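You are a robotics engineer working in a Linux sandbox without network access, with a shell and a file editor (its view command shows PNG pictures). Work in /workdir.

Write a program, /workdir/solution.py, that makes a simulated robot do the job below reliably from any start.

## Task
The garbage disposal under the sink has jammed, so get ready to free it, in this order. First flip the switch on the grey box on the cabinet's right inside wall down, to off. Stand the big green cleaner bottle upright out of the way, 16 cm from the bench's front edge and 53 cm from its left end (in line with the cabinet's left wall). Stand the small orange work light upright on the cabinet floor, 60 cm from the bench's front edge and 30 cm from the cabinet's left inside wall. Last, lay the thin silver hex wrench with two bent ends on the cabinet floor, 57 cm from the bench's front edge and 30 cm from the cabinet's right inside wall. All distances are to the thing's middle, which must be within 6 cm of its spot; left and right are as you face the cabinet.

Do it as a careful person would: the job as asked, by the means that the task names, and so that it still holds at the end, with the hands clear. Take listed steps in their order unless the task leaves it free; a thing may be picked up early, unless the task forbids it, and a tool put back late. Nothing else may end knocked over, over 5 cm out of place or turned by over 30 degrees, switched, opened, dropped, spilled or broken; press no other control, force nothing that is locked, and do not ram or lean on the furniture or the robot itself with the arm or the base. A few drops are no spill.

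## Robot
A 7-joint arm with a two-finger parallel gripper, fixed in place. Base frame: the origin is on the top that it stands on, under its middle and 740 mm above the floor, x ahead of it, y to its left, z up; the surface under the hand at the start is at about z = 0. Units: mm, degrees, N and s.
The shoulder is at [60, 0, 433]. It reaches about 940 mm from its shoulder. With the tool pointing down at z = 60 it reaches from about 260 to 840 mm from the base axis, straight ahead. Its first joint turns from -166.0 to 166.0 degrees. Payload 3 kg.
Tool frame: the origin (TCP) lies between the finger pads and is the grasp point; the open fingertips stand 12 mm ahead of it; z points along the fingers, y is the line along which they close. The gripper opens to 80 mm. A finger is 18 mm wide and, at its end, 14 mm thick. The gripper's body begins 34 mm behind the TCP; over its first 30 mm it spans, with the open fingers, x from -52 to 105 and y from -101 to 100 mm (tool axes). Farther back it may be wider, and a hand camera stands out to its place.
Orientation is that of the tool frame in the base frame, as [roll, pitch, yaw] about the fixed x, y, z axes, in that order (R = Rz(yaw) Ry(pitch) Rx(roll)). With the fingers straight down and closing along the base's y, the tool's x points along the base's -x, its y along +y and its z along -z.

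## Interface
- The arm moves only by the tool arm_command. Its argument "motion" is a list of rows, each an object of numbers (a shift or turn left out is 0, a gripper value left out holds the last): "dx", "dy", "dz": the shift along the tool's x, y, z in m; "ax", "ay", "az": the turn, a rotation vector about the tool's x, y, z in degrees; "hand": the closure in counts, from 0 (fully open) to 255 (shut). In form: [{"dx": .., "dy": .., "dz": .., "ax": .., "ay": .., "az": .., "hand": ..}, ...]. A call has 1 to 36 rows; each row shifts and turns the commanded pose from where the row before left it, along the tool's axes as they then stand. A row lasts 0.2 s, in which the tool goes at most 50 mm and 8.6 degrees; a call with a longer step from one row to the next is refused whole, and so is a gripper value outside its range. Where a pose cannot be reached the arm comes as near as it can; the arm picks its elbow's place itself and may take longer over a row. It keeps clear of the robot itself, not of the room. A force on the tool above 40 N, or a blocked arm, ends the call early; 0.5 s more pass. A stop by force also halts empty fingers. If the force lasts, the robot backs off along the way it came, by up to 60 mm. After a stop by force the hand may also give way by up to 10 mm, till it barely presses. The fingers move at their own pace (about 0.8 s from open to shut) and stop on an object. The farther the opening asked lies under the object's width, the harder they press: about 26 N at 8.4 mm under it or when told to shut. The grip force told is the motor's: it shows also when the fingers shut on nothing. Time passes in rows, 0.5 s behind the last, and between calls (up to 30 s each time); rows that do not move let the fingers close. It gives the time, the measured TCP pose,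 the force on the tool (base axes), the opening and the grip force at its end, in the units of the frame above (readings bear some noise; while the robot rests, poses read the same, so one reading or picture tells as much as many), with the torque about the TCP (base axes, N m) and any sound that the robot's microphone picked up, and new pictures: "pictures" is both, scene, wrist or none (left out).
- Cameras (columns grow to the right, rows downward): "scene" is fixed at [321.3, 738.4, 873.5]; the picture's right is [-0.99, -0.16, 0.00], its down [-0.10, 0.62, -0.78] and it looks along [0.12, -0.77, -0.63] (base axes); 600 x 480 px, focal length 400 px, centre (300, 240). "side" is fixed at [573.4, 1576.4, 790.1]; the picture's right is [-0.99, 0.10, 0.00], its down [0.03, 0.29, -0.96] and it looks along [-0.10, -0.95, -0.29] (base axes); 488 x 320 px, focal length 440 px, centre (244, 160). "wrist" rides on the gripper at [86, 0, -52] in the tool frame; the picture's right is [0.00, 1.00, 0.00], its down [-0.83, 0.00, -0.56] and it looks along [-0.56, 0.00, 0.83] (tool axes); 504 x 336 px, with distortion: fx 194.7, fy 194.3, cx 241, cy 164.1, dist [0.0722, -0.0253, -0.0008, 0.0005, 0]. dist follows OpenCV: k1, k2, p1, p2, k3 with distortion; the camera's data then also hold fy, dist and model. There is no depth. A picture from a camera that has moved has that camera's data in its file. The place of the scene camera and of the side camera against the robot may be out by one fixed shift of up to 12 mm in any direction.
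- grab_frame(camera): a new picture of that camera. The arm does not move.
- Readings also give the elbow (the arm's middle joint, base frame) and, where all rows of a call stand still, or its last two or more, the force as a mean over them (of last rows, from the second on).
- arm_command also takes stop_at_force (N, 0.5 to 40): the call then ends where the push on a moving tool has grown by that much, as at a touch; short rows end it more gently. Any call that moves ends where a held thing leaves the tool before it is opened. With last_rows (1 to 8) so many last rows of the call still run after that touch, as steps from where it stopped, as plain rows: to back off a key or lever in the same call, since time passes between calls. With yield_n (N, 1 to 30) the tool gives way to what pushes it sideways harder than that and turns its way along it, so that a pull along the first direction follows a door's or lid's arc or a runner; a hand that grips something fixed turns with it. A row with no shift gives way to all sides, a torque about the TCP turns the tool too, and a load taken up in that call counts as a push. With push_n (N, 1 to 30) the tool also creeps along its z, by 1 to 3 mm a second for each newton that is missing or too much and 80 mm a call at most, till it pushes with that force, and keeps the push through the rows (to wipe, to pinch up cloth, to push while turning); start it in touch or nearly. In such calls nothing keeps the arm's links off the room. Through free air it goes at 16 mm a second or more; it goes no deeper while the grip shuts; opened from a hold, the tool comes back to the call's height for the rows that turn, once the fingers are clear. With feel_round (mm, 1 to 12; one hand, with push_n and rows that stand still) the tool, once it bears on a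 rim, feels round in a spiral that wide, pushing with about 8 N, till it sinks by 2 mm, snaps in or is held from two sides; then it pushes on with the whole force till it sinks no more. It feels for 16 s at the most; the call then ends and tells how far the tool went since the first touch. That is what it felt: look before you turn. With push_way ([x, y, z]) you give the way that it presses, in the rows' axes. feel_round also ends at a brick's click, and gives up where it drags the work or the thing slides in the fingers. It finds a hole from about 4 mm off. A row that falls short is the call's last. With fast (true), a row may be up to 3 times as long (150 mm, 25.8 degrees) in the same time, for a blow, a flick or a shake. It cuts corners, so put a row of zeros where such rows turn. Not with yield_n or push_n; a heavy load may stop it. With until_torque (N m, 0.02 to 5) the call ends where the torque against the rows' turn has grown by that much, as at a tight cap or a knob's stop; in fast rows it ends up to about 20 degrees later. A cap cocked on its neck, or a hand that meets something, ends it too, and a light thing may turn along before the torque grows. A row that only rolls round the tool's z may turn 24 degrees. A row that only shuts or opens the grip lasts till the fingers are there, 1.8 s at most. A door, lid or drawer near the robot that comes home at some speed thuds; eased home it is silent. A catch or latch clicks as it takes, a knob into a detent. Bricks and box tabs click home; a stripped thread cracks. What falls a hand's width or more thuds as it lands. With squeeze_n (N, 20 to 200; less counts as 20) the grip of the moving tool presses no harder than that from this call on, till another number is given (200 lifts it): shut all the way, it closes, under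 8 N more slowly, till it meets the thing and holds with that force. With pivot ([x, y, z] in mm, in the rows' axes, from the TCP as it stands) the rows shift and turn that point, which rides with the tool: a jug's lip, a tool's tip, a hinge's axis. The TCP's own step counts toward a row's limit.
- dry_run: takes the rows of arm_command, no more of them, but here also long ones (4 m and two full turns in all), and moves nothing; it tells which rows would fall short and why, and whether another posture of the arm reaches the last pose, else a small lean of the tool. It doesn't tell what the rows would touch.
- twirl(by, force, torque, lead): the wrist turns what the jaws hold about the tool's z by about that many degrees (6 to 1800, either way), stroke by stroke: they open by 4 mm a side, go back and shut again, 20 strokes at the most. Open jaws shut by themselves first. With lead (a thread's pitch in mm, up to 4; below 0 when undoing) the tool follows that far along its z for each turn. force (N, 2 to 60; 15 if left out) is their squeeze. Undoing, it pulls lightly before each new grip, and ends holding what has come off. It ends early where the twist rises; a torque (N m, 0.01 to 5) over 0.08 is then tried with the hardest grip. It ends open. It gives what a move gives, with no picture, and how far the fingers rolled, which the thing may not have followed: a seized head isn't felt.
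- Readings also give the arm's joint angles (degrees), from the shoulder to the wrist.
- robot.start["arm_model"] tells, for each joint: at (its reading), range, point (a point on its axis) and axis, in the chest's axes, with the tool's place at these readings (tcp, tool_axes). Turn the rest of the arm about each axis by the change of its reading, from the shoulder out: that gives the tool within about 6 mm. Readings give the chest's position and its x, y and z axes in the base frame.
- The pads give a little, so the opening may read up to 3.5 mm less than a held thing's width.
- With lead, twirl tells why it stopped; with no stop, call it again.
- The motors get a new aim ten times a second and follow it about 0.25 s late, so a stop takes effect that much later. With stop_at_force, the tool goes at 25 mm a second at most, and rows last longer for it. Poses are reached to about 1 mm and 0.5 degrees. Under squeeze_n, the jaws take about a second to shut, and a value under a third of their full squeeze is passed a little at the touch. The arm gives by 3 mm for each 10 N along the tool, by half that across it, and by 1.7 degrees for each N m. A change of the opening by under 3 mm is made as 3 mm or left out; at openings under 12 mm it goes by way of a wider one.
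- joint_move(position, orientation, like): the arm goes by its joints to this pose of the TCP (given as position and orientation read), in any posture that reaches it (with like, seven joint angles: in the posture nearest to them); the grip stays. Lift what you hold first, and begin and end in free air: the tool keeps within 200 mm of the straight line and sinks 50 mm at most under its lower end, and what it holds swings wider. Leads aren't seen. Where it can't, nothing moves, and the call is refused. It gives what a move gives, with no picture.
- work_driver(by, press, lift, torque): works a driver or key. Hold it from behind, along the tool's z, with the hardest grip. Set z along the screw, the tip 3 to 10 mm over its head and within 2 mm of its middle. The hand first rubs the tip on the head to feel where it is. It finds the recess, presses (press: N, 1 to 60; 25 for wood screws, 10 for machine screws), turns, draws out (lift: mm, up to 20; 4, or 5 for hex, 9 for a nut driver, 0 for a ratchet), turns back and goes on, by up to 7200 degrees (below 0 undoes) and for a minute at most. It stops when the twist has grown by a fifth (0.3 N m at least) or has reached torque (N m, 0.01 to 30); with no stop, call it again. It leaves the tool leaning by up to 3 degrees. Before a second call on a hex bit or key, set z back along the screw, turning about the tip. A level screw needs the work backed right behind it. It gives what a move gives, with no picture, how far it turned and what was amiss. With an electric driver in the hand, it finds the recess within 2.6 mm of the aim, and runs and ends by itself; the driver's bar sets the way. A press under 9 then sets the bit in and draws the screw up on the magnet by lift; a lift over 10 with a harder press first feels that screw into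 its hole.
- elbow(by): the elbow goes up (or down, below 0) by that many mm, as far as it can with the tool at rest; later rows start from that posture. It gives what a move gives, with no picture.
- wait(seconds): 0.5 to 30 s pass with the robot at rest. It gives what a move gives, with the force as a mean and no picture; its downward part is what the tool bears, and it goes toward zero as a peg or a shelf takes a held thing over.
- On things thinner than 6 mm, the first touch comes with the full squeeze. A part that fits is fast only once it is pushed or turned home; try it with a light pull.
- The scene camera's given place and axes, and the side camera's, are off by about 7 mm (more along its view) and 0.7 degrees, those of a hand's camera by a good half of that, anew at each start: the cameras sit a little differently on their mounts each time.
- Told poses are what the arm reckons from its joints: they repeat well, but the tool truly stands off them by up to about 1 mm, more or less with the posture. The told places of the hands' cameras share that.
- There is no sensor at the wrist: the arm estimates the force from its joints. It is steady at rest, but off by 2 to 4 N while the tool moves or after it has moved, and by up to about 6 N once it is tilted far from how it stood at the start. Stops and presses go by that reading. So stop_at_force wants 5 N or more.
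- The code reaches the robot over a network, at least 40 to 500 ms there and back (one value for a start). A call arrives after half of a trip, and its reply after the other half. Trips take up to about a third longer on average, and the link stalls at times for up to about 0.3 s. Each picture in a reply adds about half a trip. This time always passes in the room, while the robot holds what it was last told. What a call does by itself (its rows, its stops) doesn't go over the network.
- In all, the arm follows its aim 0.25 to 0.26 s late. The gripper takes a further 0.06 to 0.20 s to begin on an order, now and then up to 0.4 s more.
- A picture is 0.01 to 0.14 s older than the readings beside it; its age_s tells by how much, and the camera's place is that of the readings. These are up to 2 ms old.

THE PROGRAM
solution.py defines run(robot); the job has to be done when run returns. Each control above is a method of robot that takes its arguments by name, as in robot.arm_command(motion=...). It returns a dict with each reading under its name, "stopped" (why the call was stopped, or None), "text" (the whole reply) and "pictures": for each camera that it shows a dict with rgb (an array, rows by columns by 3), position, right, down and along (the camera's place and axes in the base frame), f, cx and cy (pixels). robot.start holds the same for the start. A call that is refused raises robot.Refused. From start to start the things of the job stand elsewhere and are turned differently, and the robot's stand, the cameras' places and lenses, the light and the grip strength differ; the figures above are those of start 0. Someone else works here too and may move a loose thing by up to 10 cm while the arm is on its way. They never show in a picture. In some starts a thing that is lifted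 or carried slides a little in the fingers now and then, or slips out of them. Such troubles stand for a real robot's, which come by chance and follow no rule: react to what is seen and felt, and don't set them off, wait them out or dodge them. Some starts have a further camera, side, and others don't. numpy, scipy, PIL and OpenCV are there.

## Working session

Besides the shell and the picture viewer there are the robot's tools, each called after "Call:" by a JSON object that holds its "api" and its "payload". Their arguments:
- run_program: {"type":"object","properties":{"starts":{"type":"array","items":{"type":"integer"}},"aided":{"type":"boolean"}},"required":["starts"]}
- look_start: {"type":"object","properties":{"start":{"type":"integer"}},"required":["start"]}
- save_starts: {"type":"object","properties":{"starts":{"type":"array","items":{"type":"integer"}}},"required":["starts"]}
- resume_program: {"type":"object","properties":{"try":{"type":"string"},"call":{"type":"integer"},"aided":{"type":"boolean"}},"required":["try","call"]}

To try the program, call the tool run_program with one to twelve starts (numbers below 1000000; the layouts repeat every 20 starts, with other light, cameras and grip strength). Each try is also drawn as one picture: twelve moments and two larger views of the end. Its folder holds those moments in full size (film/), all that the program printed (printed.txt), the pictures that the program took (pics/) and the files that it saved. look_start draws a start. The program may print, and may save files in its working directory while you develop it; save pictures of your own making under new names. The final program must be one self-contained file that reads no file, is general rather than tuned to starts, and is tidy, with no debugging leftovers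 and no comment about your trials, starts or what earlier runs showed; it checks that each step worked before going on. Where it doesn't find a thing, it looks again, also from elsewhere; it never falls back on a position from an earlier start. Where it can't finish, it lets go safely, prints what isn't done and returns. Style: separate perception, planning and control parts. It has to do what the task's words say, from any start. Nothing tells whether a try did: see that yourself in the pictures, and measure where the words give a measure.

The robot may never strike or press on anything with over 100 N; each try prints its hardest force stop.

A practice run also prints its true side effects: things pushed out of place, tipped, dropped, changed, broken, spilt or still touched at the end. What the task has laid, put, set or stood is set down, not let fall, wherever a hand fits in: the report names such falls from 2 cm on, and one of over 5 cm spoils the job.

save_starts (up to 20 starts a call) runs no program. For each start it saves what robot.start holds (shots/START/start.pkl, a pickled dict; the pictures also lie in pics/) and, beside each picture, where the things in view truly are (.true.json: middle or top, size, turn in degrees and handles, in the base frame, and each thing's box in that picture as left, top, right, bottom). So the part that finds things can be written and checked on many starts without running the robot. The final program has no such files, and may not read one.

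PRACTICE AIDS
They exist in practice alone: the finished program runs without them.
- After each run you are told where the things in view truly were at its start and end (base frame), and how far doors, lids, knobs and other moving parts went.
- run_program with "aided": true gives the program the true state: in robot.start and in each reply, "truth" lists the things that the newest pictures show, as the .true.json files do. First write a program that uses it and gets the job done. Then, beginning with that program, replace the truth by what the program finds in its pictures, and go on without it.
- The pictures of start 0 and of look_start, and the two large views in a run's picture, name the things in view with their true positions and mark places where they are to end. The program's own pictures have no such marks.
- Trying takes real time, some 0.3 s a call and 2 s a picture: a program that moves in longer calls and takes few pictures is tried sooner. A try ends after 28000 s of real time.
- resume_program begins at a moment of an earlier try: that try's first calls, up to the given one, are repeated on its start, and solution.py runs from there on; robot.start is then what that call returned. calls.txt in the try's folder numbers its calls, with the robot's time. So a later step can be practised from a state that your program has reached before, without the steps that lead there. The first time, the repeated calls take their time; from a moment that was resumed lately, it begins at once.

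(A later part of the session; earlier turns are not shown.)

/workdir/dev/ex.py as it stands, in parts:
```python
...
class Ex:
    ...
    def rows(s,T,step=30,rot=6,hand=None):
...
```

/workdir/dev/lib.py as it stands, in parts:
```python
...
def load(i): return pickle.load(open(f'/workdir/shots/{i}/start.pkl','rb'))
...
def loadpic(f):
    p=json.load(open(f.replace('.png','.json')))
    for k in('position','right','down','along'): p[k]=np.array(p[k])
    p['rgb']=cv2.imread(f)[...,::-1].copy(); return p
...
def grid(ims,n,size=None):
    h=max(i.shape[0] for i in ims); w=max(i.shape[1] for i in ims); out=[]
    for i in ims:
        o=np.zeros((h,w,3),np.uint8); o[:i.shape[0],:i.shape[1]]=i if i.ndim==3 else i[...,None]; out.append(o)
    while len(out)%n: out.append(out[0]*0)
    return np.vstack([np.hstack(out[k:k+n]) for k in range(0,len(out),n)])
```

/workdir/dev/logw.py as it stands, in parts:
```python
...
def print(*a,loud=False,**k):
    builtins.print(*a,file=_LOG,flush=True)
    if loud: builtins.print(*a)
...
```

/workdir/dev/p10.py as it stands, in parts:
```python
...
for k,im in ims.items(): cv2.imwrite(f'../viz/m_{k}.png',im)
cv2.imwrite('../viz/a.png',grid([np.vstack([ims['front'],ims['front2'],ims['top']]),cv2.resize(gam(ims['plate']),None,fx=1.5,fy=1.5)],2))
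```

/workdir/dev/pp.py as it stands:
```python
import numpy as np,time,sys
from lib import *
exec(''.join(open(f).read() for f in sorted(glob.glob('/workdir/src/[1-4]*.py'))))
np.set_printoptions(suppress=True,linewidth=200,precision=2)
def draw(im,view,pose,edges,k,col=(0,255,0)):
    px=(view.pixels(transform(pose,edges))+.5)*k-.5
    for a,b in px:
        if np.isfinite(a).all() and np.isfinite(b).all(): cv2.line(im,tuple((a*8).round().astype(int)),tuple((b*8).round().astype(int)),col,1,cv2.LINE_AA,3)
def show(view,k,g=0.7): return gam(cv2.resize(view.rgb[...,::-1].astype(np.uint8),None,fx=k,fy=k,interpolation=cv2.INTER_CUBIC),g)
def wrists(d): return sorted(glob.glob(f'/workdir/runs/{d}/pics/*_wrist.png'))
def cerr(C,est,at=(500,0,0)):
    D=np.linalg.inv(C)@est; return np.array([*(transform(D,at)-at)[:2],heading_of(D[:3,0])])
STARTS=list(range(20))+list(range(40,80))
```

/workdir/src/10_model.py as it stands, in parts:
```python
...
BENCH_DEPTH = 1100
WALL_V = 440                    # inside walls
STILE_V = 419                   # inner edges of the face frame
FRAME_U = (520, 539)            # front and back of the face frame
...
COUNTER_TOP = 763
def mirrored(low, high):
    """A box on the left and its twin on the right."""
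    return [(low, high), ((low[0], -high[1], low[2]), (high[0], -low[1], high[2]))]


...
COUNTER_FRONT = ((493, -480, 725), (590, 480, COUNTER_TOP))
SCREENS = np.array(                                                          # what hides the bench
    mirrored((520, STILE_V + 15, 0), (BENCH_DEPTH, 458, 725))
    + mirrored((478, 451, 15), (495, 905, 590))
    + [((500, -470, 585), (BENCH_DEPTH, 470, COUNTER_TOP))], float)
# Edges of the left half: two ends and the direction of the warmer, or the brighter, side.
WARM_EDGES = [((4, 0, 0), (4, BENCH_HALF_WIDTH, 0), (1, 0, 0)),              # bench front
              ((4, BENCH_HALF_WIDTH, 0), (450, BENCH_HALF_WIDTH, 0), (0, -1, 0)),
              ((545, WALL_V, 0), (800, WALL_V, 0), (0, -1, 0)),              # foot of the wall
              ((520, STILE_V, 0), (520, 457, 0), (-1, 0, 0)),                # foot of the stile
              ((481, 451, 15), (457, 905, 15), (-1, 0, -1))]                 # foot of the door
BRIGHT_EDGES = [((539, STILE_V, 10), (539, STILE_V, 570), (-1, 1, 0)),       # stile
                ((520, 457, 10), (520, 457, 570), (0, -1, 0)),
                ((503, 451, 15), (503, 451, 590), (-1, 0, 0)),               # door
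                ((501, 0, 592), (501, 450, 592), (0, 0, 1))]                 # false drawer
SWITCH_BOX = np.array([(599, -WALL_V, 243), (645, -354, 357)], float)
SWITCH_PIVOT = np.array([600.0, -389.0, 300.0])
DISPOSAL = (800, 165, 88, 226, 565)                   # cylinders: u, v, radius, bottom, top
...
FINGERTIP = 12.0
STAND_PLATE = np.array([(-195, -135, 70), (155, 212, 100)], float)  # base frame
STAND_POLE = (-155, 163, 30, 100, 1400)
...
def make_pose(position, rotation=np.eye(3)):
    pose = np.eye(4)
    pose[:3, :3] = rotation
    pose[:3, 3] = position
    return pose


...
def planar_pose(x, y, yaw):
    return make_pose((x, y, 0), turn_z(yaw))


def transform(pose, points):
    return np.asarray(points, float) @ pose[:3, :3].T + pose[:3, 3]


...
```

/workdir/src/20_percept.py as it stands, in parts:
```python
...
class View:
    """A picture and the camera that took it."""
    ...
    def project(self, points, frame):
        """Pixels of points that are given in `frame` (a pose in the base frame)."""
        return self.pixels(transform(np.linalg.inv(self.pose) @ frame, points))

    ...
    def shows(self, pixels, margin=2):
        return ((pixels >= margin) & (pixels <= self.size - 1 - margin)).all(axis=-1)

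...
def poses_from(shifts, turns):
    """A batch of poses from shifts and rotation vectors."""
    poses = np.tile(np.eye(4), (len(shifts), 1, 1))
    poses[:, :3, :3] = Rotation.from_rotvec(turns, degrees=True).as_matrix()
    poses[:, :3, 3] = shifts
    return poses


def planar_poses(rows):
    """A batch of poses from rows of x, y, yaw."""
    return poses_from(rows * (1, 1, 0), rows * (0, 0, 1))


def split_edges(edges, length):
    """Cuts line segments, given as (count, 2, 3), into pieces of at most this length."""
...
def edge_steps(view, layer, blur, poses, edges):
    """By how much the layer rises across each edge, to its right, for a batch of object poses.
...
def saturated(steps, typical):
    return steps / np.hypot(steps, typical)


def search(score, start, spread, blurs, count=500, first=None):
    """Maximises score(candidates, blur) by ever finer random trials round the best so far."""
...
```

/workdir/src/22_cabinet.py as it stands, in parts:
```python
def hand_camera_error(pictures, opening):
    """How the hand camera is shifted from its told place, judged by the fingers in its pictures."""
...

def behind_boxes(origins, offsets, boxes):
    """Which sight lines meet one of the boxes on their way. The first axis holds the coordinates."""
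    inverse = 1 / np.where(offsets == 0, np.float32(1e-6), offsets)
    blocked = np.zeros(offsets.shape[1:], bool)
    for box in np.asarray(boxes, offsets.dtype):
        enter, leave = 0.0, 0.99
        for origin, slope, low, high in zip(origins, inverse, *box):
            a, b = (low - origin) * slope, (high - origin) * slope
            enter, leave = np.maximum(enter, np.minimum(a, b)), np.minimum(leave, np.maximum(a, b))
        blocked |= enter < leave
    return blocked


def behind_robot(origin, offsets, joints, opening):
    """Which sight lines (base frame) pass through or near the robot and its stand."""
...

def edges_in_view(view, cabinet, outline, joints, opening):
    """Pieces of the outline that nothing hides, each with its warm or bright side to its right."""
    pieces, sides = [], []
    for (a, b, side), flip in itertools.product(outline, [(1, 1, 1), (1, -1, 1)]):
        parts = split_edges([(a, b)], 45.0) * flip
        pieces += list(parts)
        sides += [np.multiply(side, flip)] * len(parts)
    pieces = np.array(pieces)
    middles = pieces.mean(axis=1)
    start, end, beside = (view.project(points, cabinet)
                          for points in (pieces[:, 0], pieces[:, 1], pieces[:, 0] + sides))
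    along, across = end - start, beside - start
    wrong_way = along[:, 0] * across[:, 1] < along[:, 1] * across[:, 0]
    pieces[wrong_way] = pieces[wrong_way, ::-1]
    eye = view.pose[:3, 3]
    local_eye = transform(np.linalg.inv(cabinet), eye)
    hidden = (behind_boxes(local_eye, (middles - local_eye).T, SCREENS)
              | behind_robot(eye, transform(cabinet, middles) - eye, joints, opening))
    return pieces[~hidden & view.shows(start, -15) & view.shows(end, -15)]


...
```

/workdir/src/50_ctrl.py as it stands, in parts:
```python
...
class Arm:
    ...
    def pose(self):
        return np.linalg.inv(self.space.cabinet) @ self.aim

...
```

View /workdir/viz/a.png

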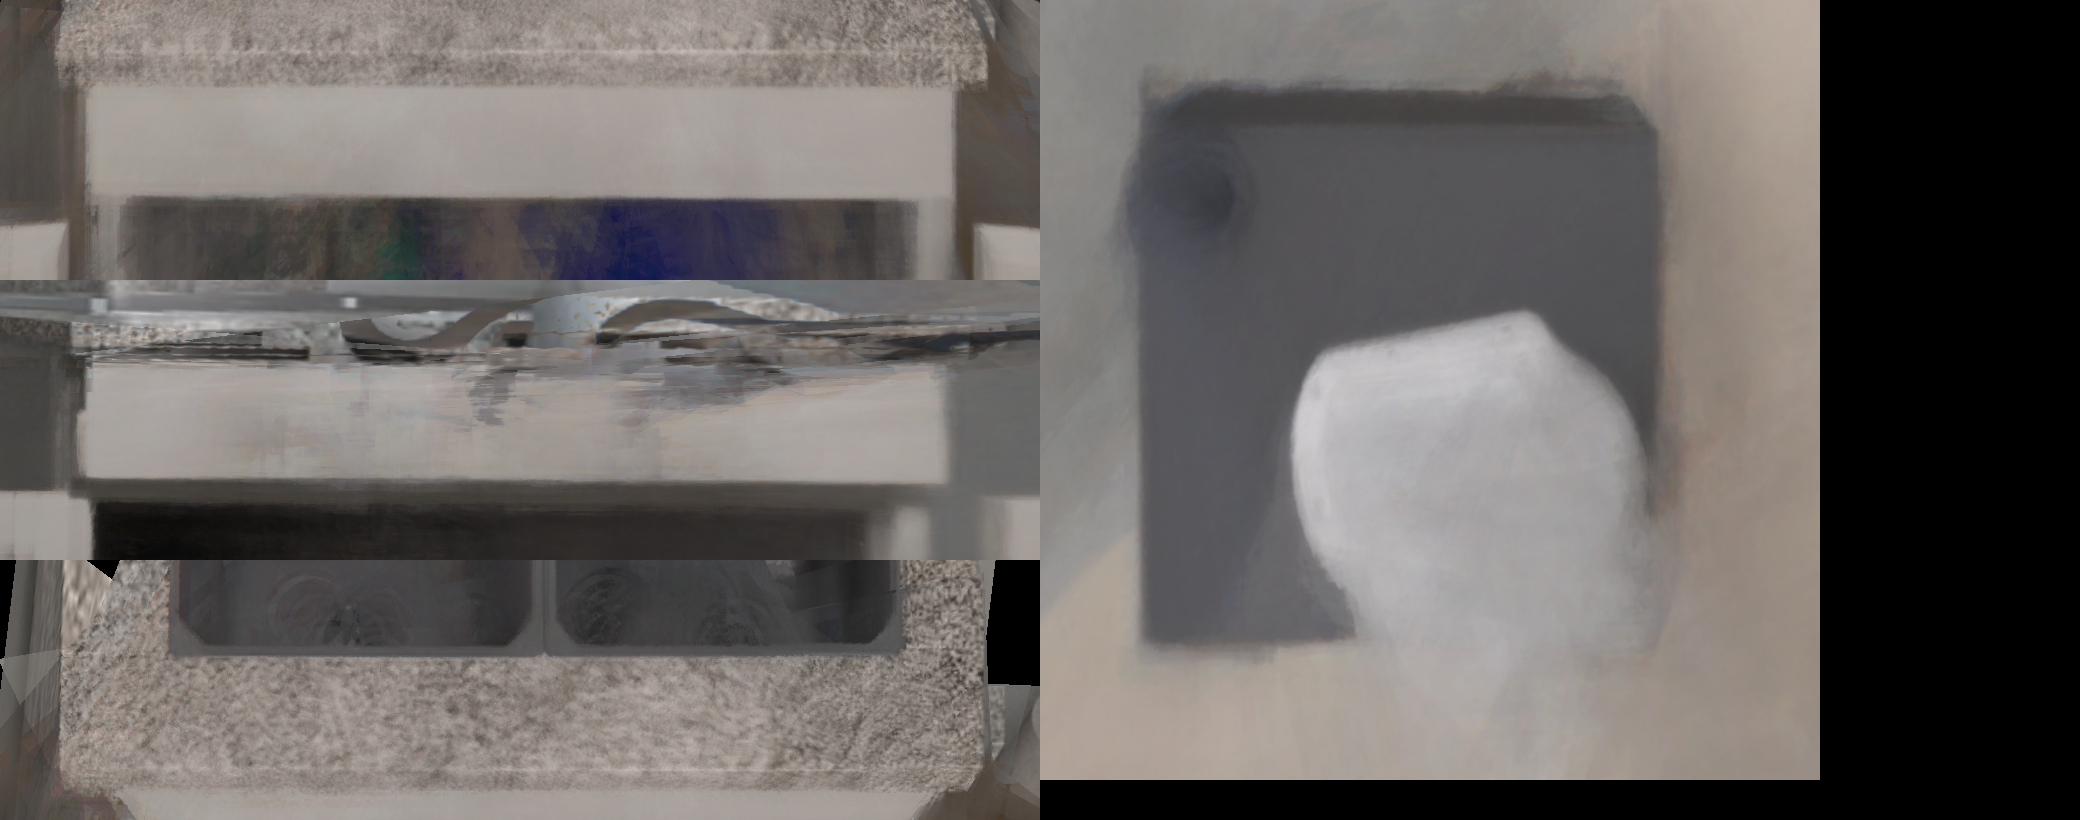

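```bash
cd /workdir && python - <<'E'
s=open('/workdir/src/10_model.py').read()
s=s.replace("((501, 0, 592), (501, 450, 592), (0, 0, 1))]","((501, 0, 600), (501, 430, 600), (0, 0, 1))]")
s=s.replace("[(-195, -135, 70), (155, 212, 100)]","[(-192, -128, 70), (153, 216, 100)]")
s=s.replace("[((500, -470, 585), (BENCH_DEPTH, 470, COUNTER_TOP))]","[((501, -460, 600), (BENCH_DEPTH, 460, COUNTER_TOP))]")
open('/workdir/src/10_model.py','w').write(s)
s=open('/workdir/src/22_cabinet.py').read()
s=s[:s.index('def edges_in_view')]+'''def edges_in_view(sight, cabinet, frame, outline):
    """Pieces of the outline that nothing hides, each with its warm or bright side to its right."""
    view = sight.view
    parts = [split_edges([(a, b)], 45.0) for a, b, _ in outline]
    pieces = np.concatenate(parts)
    sides = np.repeat([side for _, _, side in outline], [len(part) for part in parts], axis=0)
    start, end, beside = (view.project(points, frame)
                          for points in (pieces[:, 0], pieces[:, 1], pieces[:, 0] + sides))
    along, across = end - start, beside - start
    wrong_way = along[:, 0] * across[:, 1] < along[:, 1] * across[:, 0]
    pieces[wrong_way] = pieces[wrong_way, ::-1]
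    eye, inverse = view.pose[:3, 3], np.linalg.inv(cabinet)
    offsets = transform(frame, pieces.mean(axis=1)) - eye
    hidden = (behind_boxes(transform(inverse, eye), inverse[:3, :3] @ offsets.T, SCREENS)
              | behind_robot(eye, offsets, sight.joints, sight.opening))
    return pieces[~hidden & view.shows(start, -15) & view.shows(end, -15)]


def both_halves(outline):
    return np.concatenate([outline, np.multiply(outline, (1, -1, 1))])


def plate_outline(eye):
    """The dark plate under the robot as it stands out from this place."""
    (x0, y0, bottom), (x1, y1, top) = STAND_PLATE
    corners = np.array([(x0, y0, 0), (x1, y0, 0), (x1, y1, 0), (x0, y1, 0), (x0, y0, 0)])
    outline = []
    for a, b in zip(corners[:-1], corners[1:]):
        outward = np.cross(b - a, (0, 0, 1)) / np.linalg.norm(b - a)
        height = (0, 0, bottom if (eye - a) @ outward > 0 else top)
        outline.append((a + height, b + height, outward))
    return outline


def refine_cabinet(sights, cabinet, spread, blurs):
    """Lays the furniture's edges on the pictures, allowing each camera to be aimed a little off.

    Gives the cabinet's pose and how well the edges fit, from 0 to 1.
    """
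    terms = []
    for index, sight in enumerate(sights):
        for layer, typical, frame, outline in (
                ("warmth", 0.12, cabinet, both_halves(WARM_EDGES)),
                ("light", 0.25, cabinet, both_halves(BRIGHT_EDGES)),
                ("light", 0.25, None, plate_outline(sight.view.pose[:3, 3]))):
            edges = edges_in_view(sight, cabinet, np.eye(4) if frame is None else frame, outline)
            if len(edges):
                terms.append((index, layer, typical, frame is None, edges))
    middle = make_pose((FRAME_U[0] / 2, 0, 0))
    wobbles = np.repeat([sight.wobble for sight in sights], 3)

    def moved(rows):
        return cabinet @ middle @ planar_poses(rows[:, :3]) @ np.linalg.inv(middle)

    def score(rows, blur):
        turns = (rows[:, 3:] * wobbles).reshape(len(rows), -1, 3)
        cameras = [poses_from(0 * turns[:, index], turns[:, index]) @ np.linalg.inv(sight.view.pose)
                   for index, sight in enumerate(sights)]
        cabinets = moved(rows)
        steps = np.hstack([
            saturated(edge_steps(sights[index].view, layer, blur,
                                 cameras[index] if on_stand else cameras[index] @ cabinets, edges), typical)
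            for index, layer, typical, on_stand, edges in terms])
        return (steps.sum(axis=1) - 0.5 * (rows[:, 3:] ** 2) @ (wobbles > 0)) / steps.shape[1]

    spread = np.concatenate([spread, 2 + 0 * wobbles])
    best, value = search(score, 0 * spread, spread, blurs, count=600, first=4000)
    return moved(best[None])[0], value
'''
s=s.replace('def behind_boxes(','''# A view, the robot's state when it was taken, and by how many degrees the camera's aim may be off.
Sight = namedtuple("Sight", "view joints opening wobble")


def behind_boxes(''',1)
open('/workdir/src/22_cabinet.py','w').write(s)
E
cat > dev/p9.py <<'E'
from pp import *
import pickle,os
cache=pickle.load(open('rough.pkl','rb')) if os.path.exists('rough.pkl') else {}
cams=sys.argv[1].split(','); cams=tuple(cams)
E=[];E0=[]
for i in STARTS:
    s=load(i); t=time.time(); V={c:View(s['pictures'][c]) for c in cams}
    V['wrist']=View(s['pictures']['wrist'],hand_camera_error([s['pictures']['wrist']],80))
    est,val=cache[i,cams]; e0=cerr(frame(i),est); E0.append(e0)
    est,val=refine_cabinet([Sight(v,s['joint angles'],80,0 if c=='wrist' else 0.7) for c,v in V.items()],est,(60,60,7),(6,6,6,4,4,4,4,2.5,2.5,2.5,2.5,1.5,1.5,1.5))
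    e=cerr(frame(i),est); E.append(e)
    if np.abs(e*[1,1,10]).max()>15 or i in(1,3,4,49): print(i,e0,e,round(val,3),round(time.time()-t,1))
print(cams,np.mean(E0,0),np.std(E0,0),np.abs(E0).max(0),'->',np.mean(E,0),np.std(E,0),np.abs(E).max(0))
E
cd dev && export OMP_NUM_THREADS=1 && (python p9.py scene,wrist > o1.txt 2>&1 & python p9.py scene,side,wrist > o2.txt 2>&1; wait; cat o1.txt o2.txt)
```

```text
1 [  7.54 -10.87   0.3 ] [ 7.29 -9.24  0.2 ] 0.571 0.7
3 [11.76 -0.77  0.28] [ 4.39 -0.35  0.03] 0.606 0.8
4 [ 54.65 -19.9    3.09] [-2.1   5.71  0.93] 0.624 0.5
8 [ 27.36 -11.8    1.48] [12.52 -7.18  1.77] 0.432 1.1
49 [ 2.51 -7.8  -0.18] [5.22 8.09 0.22] 0.609 0.5
69 [-7.71 13.77  0.84] [ 5.32 -2.99  1.84] 0.473 0.7
78 [  5.79 -18.2   -0.8 ] [ 29.78 -14.48  -4.14] 0.31 0.8
('scene', 'wrist') [ 7.71 -2.4   0.59] [15.49 11.97  1.36] [54.65 26.26  6.97] -> [ 2.26 -1.4   0.14] [4.94 4.62 0.74] [29.78 14.48  4.14]
1 [  7.51 -11.97   0.6 ] [ 2.94 -6.2   1.04] 0.588 1.1
3 [8.62 0.6  0.08] [2.75 1.83 0.5 ] 0.586 1.3
4 [  9.76 -12.13  -0.68] [-2.65  3.98  0.23] 0.63 1.0
8 [ 27.4  -11.94   1.44] [  8.99 -10.57   1.65] 0.434 1.2
49 [ 2.64  0.39 -0.1 ] [ 7.88  1.4  -0.6 ] 0.66 0.9
78 [  5.33 -14.97  -0.9 ] [ 32.37 -11.06  -4.02] 0.408 1.5
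('scene', 'side', 'wrist') [ 6.35 -3.19  0.26] [11.28 10.3   0.72] [27.4  23.32  2.41] -> [ 1.74 -1.5   0.17] [5.12 4.5  0.69] [32.37 11.06  4.02]
```

```bash
cd /workdir/dev && cat > p8.py <<'E'
from pp import *
import pickle
cache=pickle.load(open('rough.pkl','rb'))
ims=[]; cams=('scene','wrist')
for i in (78,8):
    s=load(i); C=frame(i); V={c:View(s['pictures'][c]) for c in cams}
    M=hand_camera_error([s['pictures']['wrist']],80); print(M[:3,3])
    V['wrist']=View(s['pictures']['wrist'],M)
    S=[Sight(v,s['joint angles'],80,0 if c=='wrist' else 0.7) for c,v in V.items()]
    est,val=refine_cabinet(S,C,(8,8,1),(6,6,6,4,4,4,4,2.5,2.5,2.5,2.5,1.5,1.5,1.5)); print(cerr(C,est),val)
    est,val=refine_cabinet(S,cache[i,cams][0],(60,60,7),(6,6,6,4,4,4,4,2.5,2.5,2.5,2.5,1.5,1.5,1.5)); print(cerr(C,est),val)
    for si in S:
        v=si.view; im=show(v,1.6,0.7)
        for T,col in((C,(0,255,0)),(est,(0,0,255))):
            for o in (WARM_EDGES,BRIGHT_EDGES): draw(im,v,np.linalg.inv(v.pose)@T,edges_in_view(si,cache[i,cams][0],cache[i,cams][0],both_halves(o)),1.6,col)
        draw(im,v,np.linalg.inv(v.pose),edges_in_view(si,C,np.eye(4),plate_outline(v.pose[:3,3])),1.6,(255,0,0))
        ims.append(im)
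cv2.imwrite('../viz/a.png',grid(ims,2))
E
python p8.py
```

```text
[-3.87  2.6  -0.93]
[1.87 6.6  0.22] 0.4017900572044169
[ 29.78 -14.48  -4.14] 0.31000143448664935
[ 1.83 -5.31  1.7 ]
[ 2.61 -2.9   0.6 ] 0.4059645644381166
[12.52 -7.18  1.77] 0.4321743157363601
```

View /workdir/viz/a.png

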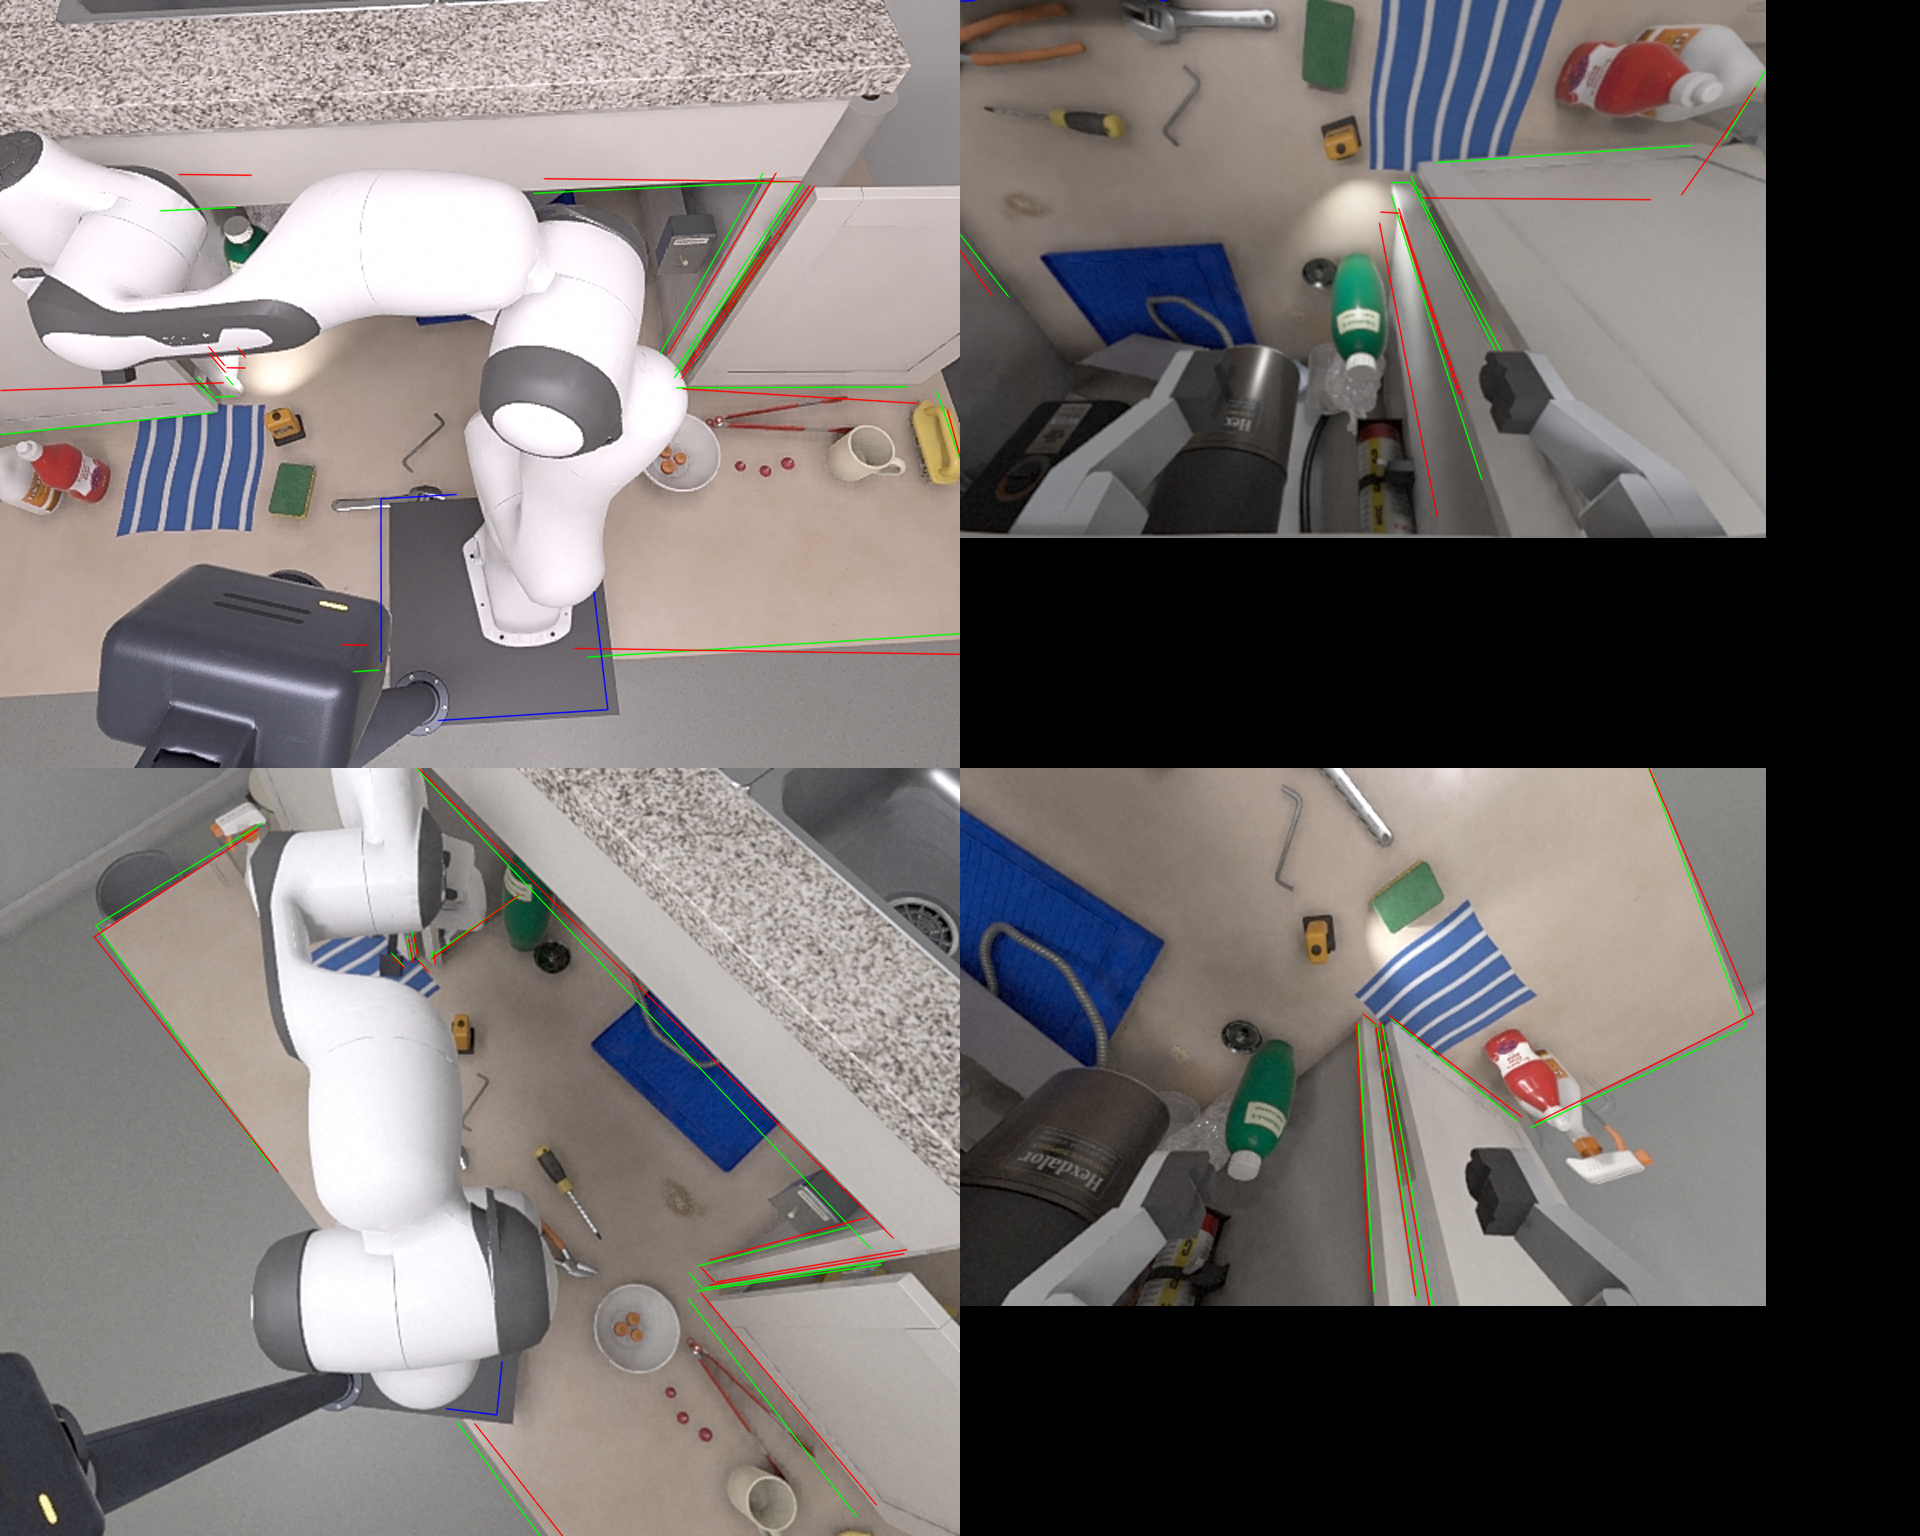

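```bash
cd /workdir && python - <<'E'
s=open('/workdir/src/22_cabinet.py').read()
s=s.replace('''    spread = np.concatenate([spread, 2 + 0 * wobbles])
    best, value = search(score, 0 * spread, spread, blurs, count=600, first=4000)
''','''    spreads = [np.concatenate([share * np.array(spread), 2 + 0 * wobbles]) for share in (1, 0.6, 0.3)]
    best, value = max((search(score, 0 * each, each, blurs, count=600, first=4000) for each in spreads),
                      key=lambda result: result[1])
''')
open('/workdir/src/22_cabinet.py','w').write(s)
E
cat > dev/p11.py <<'E'
from pp import *
import pickle,os
E=[]; rng=np.random.default_rng(0)
for d in sorted(os.listdir('../runs')):
    if not d.startswith('007'): continue
    fs=wrists(d); C=frame(int(d.split('start')[1])); rec=pickle.load(open(f'../runs/{d}/rec.pkl','rb'))
    ps=[loadpic(f) for f in fs[1:3]]; M=hand_camera_error(ps,80)
    S=[Sight(View(p,M),r['joints'],80,0) for p,r in zip(ps,rec)]
    for k in range(2):
        t=time.time(); g=C@make_pose((400,0,0))@planar_pose(*rng.normal(size=3)*(15,15,2))@make_pose((-400,0,0))
        est,val=refine_cabinet(S,g,(40,40,5),(4,4,4,2.5,2.5,2.5,1.5,1.5,1.5,1,1,1)); e=cerr(C,est); E.append(e)
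        print(d,M[:3,3],cerr(C,g),e,round(val,2),round(time.time()-t,1))
print(np.mean(E,0),np.std(E,0))
E
cd dev && export OMP_NUM_THREADS=1 && (python p9.py scene,wrist > o1.txt 2>&1 & python p11.py > o2.txt 2>&1; wait; cat o1.txt o2.txt)
```

```text
1 [  7.54 -10.87   0.3 ] [ 7.29 -9.24  0.2 ] 0.571 2.0
3 [11.76 -0.77  0.28] [ 4.39 -0.35  0.03] 0.606 2.9
4 [ 54.65 -19.9    3.09] [-2.1   5.71  0.93] 0.624 2.1
8 [ 27.36 -11.8    1.48] [12.52 -7.18  1.77] 0.432 3.0
49 [ 2.51 -7.8  -0.18] [5.45 7.09 0.17] 0.609 1.3
69 [-7.71 13.77  0.84] [ 5.32 -2.99  1.84] 0.473 1.7
('scene', 'wrist') [ 7.71 -2.4   0.59] [15.49 11.97  1.36] [54.65 26.26  6.97] -> [ 1.96 -1.04  0.23] [3.53 4.34 0.49] [12.52 10.03  1.84]
007_start24 [-0.57 -0.93  8.16] [1.86 0.25 1.28] [ 1.86 -3.92  0.29] 0.39 1.5
007_start24 [-0.57 -0.93  8.16] [ 1.57 -6.77  0.72] [ 2.02 -3.81  0.29] 0.39 1.5
007_start25 [-3.45  4.72  3.82] [19.53 11.75 -1.41] [ 0.06 -6.54  0.1 ] 0.37 2.0
007_start25 [-3.45  4.72  3.82] [-18.98  -9.2    0.08] [-0.03 -7.05  0.11] 0.37 1.6
007_start28 [ 1.57  2.43 -2.12] [-34.97  -7.63  -2.49] [ 0.77 -8.13  0.23] 0.39 1.9
007_start28 [ 1.57  2.43 -2.12] [-10.99  -9.27  -0.63] [ 0.88 -8.43  0.27] 0.39 2.0
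007_start29 [-0.98 -1.81 -3.01] [ 6.17 15.19 -0.26] [ 3.54 -1.19  0.27] 0.38 2.3
007_start29 [-0.98 -1.81 -3.01] [20.49 -8.75  0.7 ] [ 3.49 -2.66  0.39] 0.38 2.1
007_start31 [ 0.62  0.68 -4.81] [13.52 -1.18 -1.49] [ 2.   -6.27 -0.04] 0.41 2.1
007_start31 [ 0.62  0.68 -4.81] [-13.83  -6.1    0.44] [ 1.84 -6.53 -0.03] 0.41 1.9
007_start32 [4.65 1.93 5.76] [-15.15  -3.69  -0.32] [ 3.06 -3.64  0.06] 0.39 1.9
007_start32 [4.65 1.93 5.76] [8.1  4.46 0.71] [ 2.95 -3.91  0.11] 0.39 1.8
007_start33 [-3.96  1.29  2.34] [-9.84  0.79  1.57] [ 2.85 -3.89  0.57] 0.38 1.8
007_start33 [-3.96  1.29  2.34] [ 22.26 -13.6    3.03] [ 2.85 -4.22  0.52] 0.37 1.9
007_start34 [-5.59 -2.17 -8.73] [20.18 12.64  0.53] [ 3.39 -2.78  0.22] 0.39 2.1
007_start34 [-5.59 -2.17 -8.73] [-4.94 28.71  3.92] [ 3.35 -3.05  0.26] 0.38 2.0
007_start35 [-1.67  4.14 -1.95] [27.02 20.97  0.71] [ 2.21 -3.28  0.35] 0.42 2.1
007_start35 [-1.67  4.14 -1.95] [-18.15   2.22   1.31] [ 2.15 -3.23  0.34] 0.44 2.0
007_start36 [-0.48  4.73 -3.93] [-19.34   7.43   0.86] [ 1.01 -5.5   0.29] 0.38 2.2
007_start36 [-0.48  4.73 -3.93] [ 10.41 -20.07  -1.32] [ 1.1  -4.77  0.23] 0.39 2.2
[ 2.07 -4.64  0.24] [1.1  1.9  0.15]
```

```bash
cd /workdir/dev && cat > p12.py <<'E'
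from pp import *
import pickle,os
D=[]
for d in sorted(os.listdir('../runs')):
    if not d.startswith('007'): continue
    fs=wrists(d); C=frame(int(d.split('start')[1])); rec=pickle.load(open(f'../runs/{d}/rec.pkl','rb'))
    ps=[loadpic(f) for f in fs[1:3]]; M=hand_camera_error(ps,80)
    D.append((C,[Sight(View(p,M),r['joints'],80,0) for p,r in zip(ps,rec)]))
offs=np.arange(-14,15,1.)
extra=[((520,419,10),(520,419,570),(0,1,0)),((520,419,10),(520,419,570),(0,-1,0)),((481,451,15),(481,451,590),(-1,0,0))]
for layer,typ,O in(("warmth",.12,WARM_EDGES),("light",.25,BRIGHT_EDGES+extra)):
  for e in both_halves(O):
    for k in(0,1):
        pr=[];n=0
        for C,S in D:
            ed=edges_in_view(S[k],C,C,[e]); n=len(ed)
            if not n: continue
            P=np.linalg.inv(S[k].view.pose)@C@poses_from(offs[:,None]*e[2]/np.linalg.norm(e[2]),np.zeros((len(offs),3)))
            pr.append(saturated(edge_steps(S[k].view,layer,1,P,ed),typ).mean(1))
        if len(pr)>3: pr=np.array(pr); print(layer,e.astype(int).tolist(),'V',k+1,n,'peak',pr.max(1).mean().round(2),offs[pr.argmax(1)].astype(int))
E
python p12.py
```

```text
warmth [[4, 0, 0], [4, 970, 0], [1, 0, 0]] V 2 19 peak 0.63 [-4 -3 -1 -4  1 -4 -4 -7 -4 -2]
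warmth [[4, 970, 0], [450, 970, 0], [0, -1, 0]] V 2 10 peak 0.58 [ 7  2 14  2 13  1  6  1  3  8]
warmth [[520, 419, 0], [520, 457, 0], [-1, 0, 0]] V 1 1 peak 0.57 [ 1  0  2 -2 -2 -5  1 -7  0  3]
warmth [[520, 419, 0], [520, 457, 0], [-1, 0, 0]] V 2 1 peak 0.61 [-3 -5 -7 -5 -8 -4 -3 -1 -3 -6]
warmth [[481, 451, 15], [457, 905, 15], [-1, 0, -1]] V 1 7 peak -0.12 [ 14 -14 -14  14  12  14 -14  14  14 -14]
warmth [[481, 451, 15], [457, 905, 15], [-1, 0, -1]] V 2 11 peak 0.16 [14 14 14 14 13 14 14 14 14 14]
warmth [[520, -419, 0], [520, -457, 0], [-1, 0, 0]] V 1 1 peak 0.45 [-3  4  1 -7  1 -1 -4 -3 -4 -1]
warmth [[481, -451, 15], [457, -905, 15], [-1, 0, -1]] V 1 6 peak 0.42 [ -7   0  -4 -10  -3  -5 -10  -6  -6  -6]
light [[539, 419, 10], [539, 419, 570], [-1, 1, 0]] V 1 8 peak 0.81 [ 1  0 -1  0 -3 -3  2 -2  0  1]
light [[539, 419, 10], [539, 419, 570], [-1, 1, 0]] V 2 9 peak 0.64 [ 8 -5  6  9  5 -3 -1  9  9  8]
light [[520, 457, 10], [520, 457, 570], [0, -1, 0]] V 1 7 peak 0.87 [ 4  4  6  5 11 11  2  9  5  4]
light [[520, 457, 10], [520, 457, 570], [0, -1, 0]] V 2 10 peak 0.75 [ 7 11 11  7 12  8  5  8  6  7]
light [[503, 451, 15], [503, 451, 590], [-1, 0, 0]] V 1 7 peak 0.74 [11 10 10 10  7  7 12  9 10 11]
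light [[503, 451, 15], [503, 451, 590], [-1, 0, 0]] V 2 10 peak 0.58 [10  6  5 10  5  9 12 10 11  9]
light [[520, 419, 10], [520, 419, 570], [0, 1, 0]] V 1 8 peak 0.56 [ -3  -5  -7  -5  -9 -10 -14  -8  -4  -6]
light [[520, 419, 10], [520, 419, 570], [0, 1, 0]] V 2 9 peak 0.62 [ -5  -8  -9  -4  -9  -6 -14  -5  -4  -5]
light [[520, 419, 10], [520, 419, 570], [0, -1, 0]] V 1 8 peak 0.17 [-14 -14 -14 -14 -14 -14  -6 -12 -14 -14]
light [[520, 419, 10], [520, 419, 570], [0, -1, 0]] V 2 9 peak 0.14 [-14 -14 -14 -14 -14 -14  -2 -14 -14 -14]
light [[481, 451, 15], [481, 451, 590], [-1, 0, 0]] V 1 6 peak 0.82 [-11 -12 -12 -12 -14 -14 -10 -13 -12 -11]
light [[481, 451, 15], [481, 451, 590], [-1, 0, 0]] V 2 10 peak 0.73 [  3  -1  -2   2  -2   1 -10   2 -11   2]
light [[539, -419, 10], [539, -419, 570], [-1, -1, 0]] V 1 7 peak 0.84 [ 0  3  3 -3  3 -2 -3 -2 -2  1]
light [[520, -457, 10], [520, -457, 570], [0, 1, 0]] V 1 6 peak 0.87 [ 7 -2 -1 11  0 11 11  9  8  3]
light [[503, -451, 15], [503, -451, 590], [-1, 0, 0]] V 1 6 peak 0.64 [11 14 13  7 13 10  8  7  9 11]
light [[520, -419, 10], [520, -419, 570], [0, -1, 0]] V 1 7 peak 0.48 [ -5  -2   0 -10 -14  -5  -9  -7  -7 -14]
light [[520, -419, 10], [520, -419, 570], [0, 1, 0]] V 1 7 peak 0.22 [-13 -14 -14 -14  -5 -14 -14  -9 -14  -2]
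light [[481, -451, 15], [481, -451, 590], [-1, 0, 0]] V 1 6 peak 0.69 [-11  -8   5 -14  -9 -12 -14 -13 -13 -11]
```

```bash
cd /workdir/dev && cat > data.py <<'E'
from pp import *
import pickle,os
def runs(prefix='007'):
    for d in sorted(os.listdir('/workdir/runs')):
        if not d.startswith(prefix): continue
        fs=wrists(d); C=frame(int(d.split('start')[1])); rec=pickle.load(open(f'/workdir/runs/{d}/rec.pkl','rb'))
        ps=[loadpic(f) for f in fs[1:]]; M=hand_camera_error(ps[:2],80)
        yield d,C,[(Sight(View(p,M),r['joints'],r['opening'],0),r) for p,r in zip(ps,rec)]
E
cat > p12.py <<'E'
from data import *
U,V=np.meshgrid(np.arange(465,560,1.),np.arange(400,480,1.),indexing='ij')
acc={1:0*U,-1:0*U}; cnt={1:0,-1:0}
for d,C,S in runs():
    last=None
    for s,r in S:
        eye=transform(np.linalg.inv(C),s.view.pose[:3,3])
        if last is not None and np.linalg.norm(eye-last)<60: continue
        last=eye
        for sg in(1,-1):
            ed=edges_in_view(s,C,C,[((480,415*sg,30),(480,415*sg,500),(0,1,0))])
            if len(ed)<4: continue
            ed=ed*(0,0,1)
            P=np.linalg.inv(s.view.pose)@C@poses_from(np.column_stack([U.ravel(),sg*V.ravel(),0*U.ravel()]),np.zeros((U.size,3)))
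            acc[sg]+=np.abs(saturated(edge_steps(s.view,'light',0.8,P,ed),0.25).mean(1)).reshape(U.shape); cnt[sg]+=1
print(cnt); ims=[]
for sg in(1,-1):
    a=acc[sg]/cnt[sg]; im=cv2.applyColorMap(cv2.resize(np.uint8(255*(a-a.min())/np.ptp(a)),None,fx=8,fy=8,interpolation=cv2.INTER_NEAREST),cv2.COLORMAP_JET)
    for u in range(470,560,10): cv2.putText(im,str(u),(0,(u-465)*8+8),0,0.4,(255,255,255))
    for v in range(410,480,10): cv2.putText(im,str(v),((v-400)*8-8,10),0,0.4,(255,255,255))
    pk=np.argwhere((ndimage.maximum_filter(a,7)==a)&(a>np.percentile(a,85))); print(sg,[(U[i,j],V[i,j],a[i,j].round(2)) for i,j in pk])
    ims.append(im)
cv2.imwrite('../viz/a.png',grid(ims,2))
E
time python p12.py | sed 's/np.float64//g'
```

```text
{1: 82, -1: 42}
1 [((466.0), (400.0), (0.31)), ((481.0), (454.0), (0.45)), ((495.0), (410.0), (0.33)), ((497.0), (455.0), (0.57)), ((500.0), (417.0), (0.38)), ((522.0), (416.0), (0.45)), ((522.0), (452.0), (0.58)), ((539.0), (417.0), (0.49)), ((547.0), (456.0), (0.3)), ((552.0), (463.0), (0.31)), ((558.0), (445.0), (0.3))]
-1 [((487.0), (441.0), (0.44)), ((497.0), (457.0), (0.51)), ((500.0), (418.0), (0.48)), ((502.0), (467.0), (0.49)), ((508.0), (432.0), (0.58)), ((513.0), (439.0), (0.63)), ((518.0), (409.0), (0.43)), ((522.0), (417.0), (0.45)), ((526.0), (462.0), (0.69)), ((528.0), (403.0), (0.58)), ((534.0), (476.0), (0.53)), ((535.0), (434.0), (0.46)), ((539.0), (420.0), (0.76)), ((543.0), (446.0), (0.44)), ((546.0), (431.0), (0.61)), ((552.0), (438.0), (0.55))]
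real	0m12.309s
user	0m11.681s
sys	0m0.544s
```

View /workdir/viz/a.png

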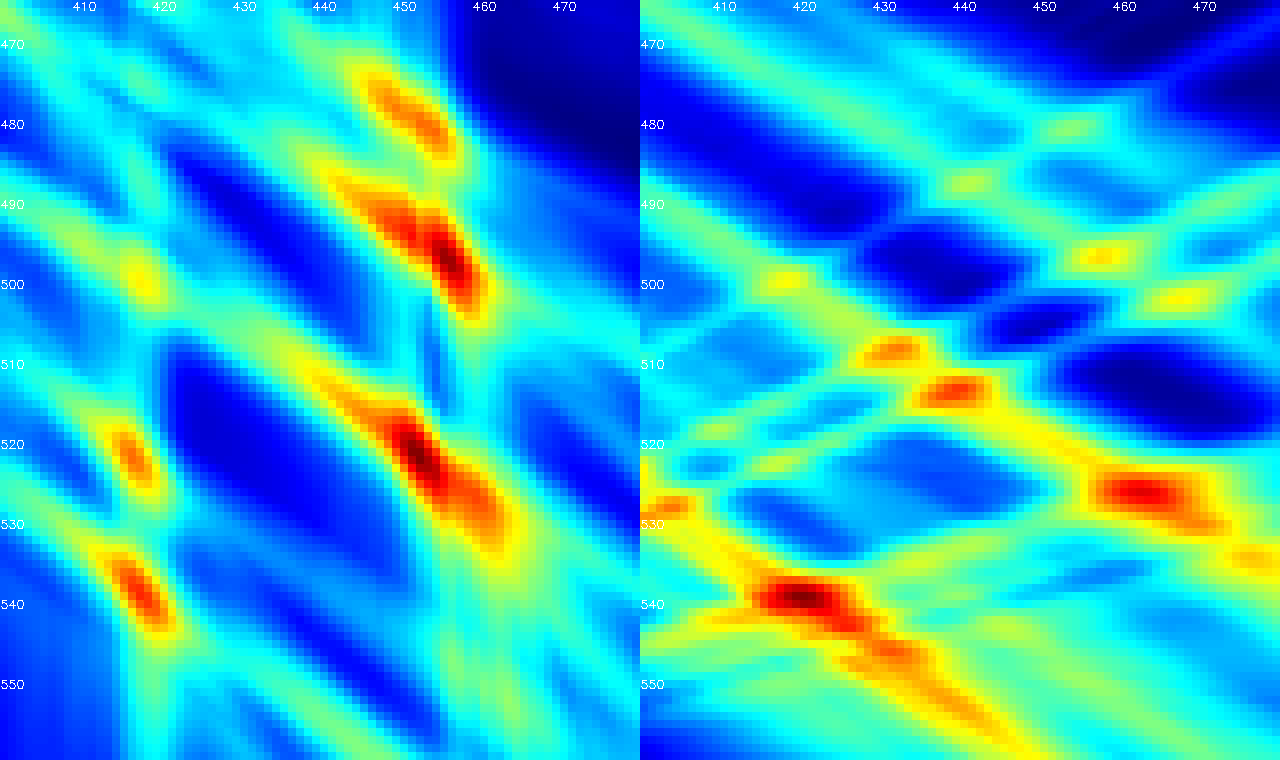

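```bash
cd /workdir && python - <<'E'
s=open('/workdir/src/10_model.py').read()
a=s.index('SCREENS ='); b=s.index('SWITCH_BOX =')
s=s[:a]+'''SCREENS = np.array(                                                          # what hides the bench
    mirrored((524, WALL_V, 0), (BENCH_DEPTH, 455, 725))
    + mirrored((524, STILE_V, 0), (FRAME_U[1], 455, 725))
    + mirrored((480, 456, 15), (497, 905, 590))
    + [((501, -460, 600), (BENCH_DEPTH, 460, COUNTER_TOP))], float)
# Edges of the left half: two ends and the direction of the warmer, or the brighter, side.
WARM_EDGES = [((1, 0, 0), (1, 967, 0), (1, 0, 0)),                           # front of the bench
              ((1, 967, 0), (450, 967, 0), (0, -1, 0)),                      # end of the bench
              ((545, WALL_V, 0), (800, WALL_V, 0), (0, -1, 0)),              # foot of the wall
              ((522, STILE_V, 0), (522, 455, 0), (-1, 0, 0)),                # foot of the stile
              ((474, 620, 15), (459, 905, 15), (-1, 0, -1))]                 # foot of the door
BRIGHT_EDGES = [((539.5, 418.5, 10), (539.5, 418.5, 570), (-1, 1, 0)),       # stile
                ((524, 455, 10), (524, 455, 570), (0, -1, 0)),
                ((497, 456, 15), (497, 456, 590), (-1, 0, 0)),               # door
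                ((501, 0, 600), (501, 430, 600), (0, 0, 1))]                 # false drawer
'''+s[b:]
open('/workdir/src/10_model.py','w').write(s)
E
cd dev && export OMP_NUM_THREADS=1 && (python p9.py scene,wrist > o1.txt 2>&1 & python p11.py > o2.txt 2>&1; wait; cat o1.txt; awk 'NR%2==1' o2.txt)
```

```text
1 [  7.54 -10.87   0.3 ] [ 7.22 -3.89  0.18] 0.718 2.0
3 [11.76 -0.77  0.28] [ 5.25 -0.32 -0.03] 0.76 3.1
4 [ 54.65 -19.9    3.09] [  8.38 -41.28   1.57] 0.621 1.3
8 [ 27.36 -11.8    1.48] [13.86 -3.93  1.59] 0.576 3.2
9 [ -6.19 -14.98  -2.22] [16.85 -2.86 -1.58] 0.703 3.1
49 [ 2.51 -7.8  -0.18] [ 3.26 14.31  0.02] 0.738 1.2
('scene', 'wrist') [ 7.71 -2.4   0.59] [15.49 11.97  1.36] [54.65 26.26  6.97] -> [2.98 0.17 0.08] [3.86 6.34 0.5 ] [16.85 41.28  1.59]
007_start24 [-0.57 -0.93  8.16] [1.86 0.25 1.28] [-0.64 -1.13  0.02] 0.59 1.5
007_start25 [-3.45  4.72  3.82] [19.53 11.75 -1.41] [-1.84 -3.72 -0.15] 0.55 2.2
007_start28 [ 1.57  2.43 -2.12] [-34.97  -7.63  -2.49] [-1.47 -5.28 -0.07] 0.55 1.5
007_start29 [-0.98 -1.81 -3.01] [ 6.17 15.19 -0.26] [1.26 0.3  0.12] 0.58 2.7
007_start31 [ 0.62  0.68 -4.81] [13.52 -1.18 -1.49] [-0.11 -3.04 -0.31] 0.59 2.7
007_start32 [4.65 1.93 5.76] [-15.15  -3.69  -0.32] [ 1.47  0.32 -0.15] 0.6 2.6
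007_start33 [-3.96  1.29  2.34] [-9.84  0.79  1.57] [ 0.06 -0.79  0.27] 0.58 2.7
007_start34 [-5.59 -2.17 -8.73] [20.18 12.64  0.53] [ 0.63 -0.88  0.02] 0.59 2.5
007_start35 [-1.67  4.14 -1.95] [27.02 20.97  0.71] [-0.03 -0.05  0.03] 0.6 2.6
007_start36 [-0.48  4.73 -3.93] [-19.34   7.43   0.86] [-1.11 -1.76 -0.02] 0.58 2.1
[-0.17 -1.6  -0.02] [1.04 1.79 0.15]
```

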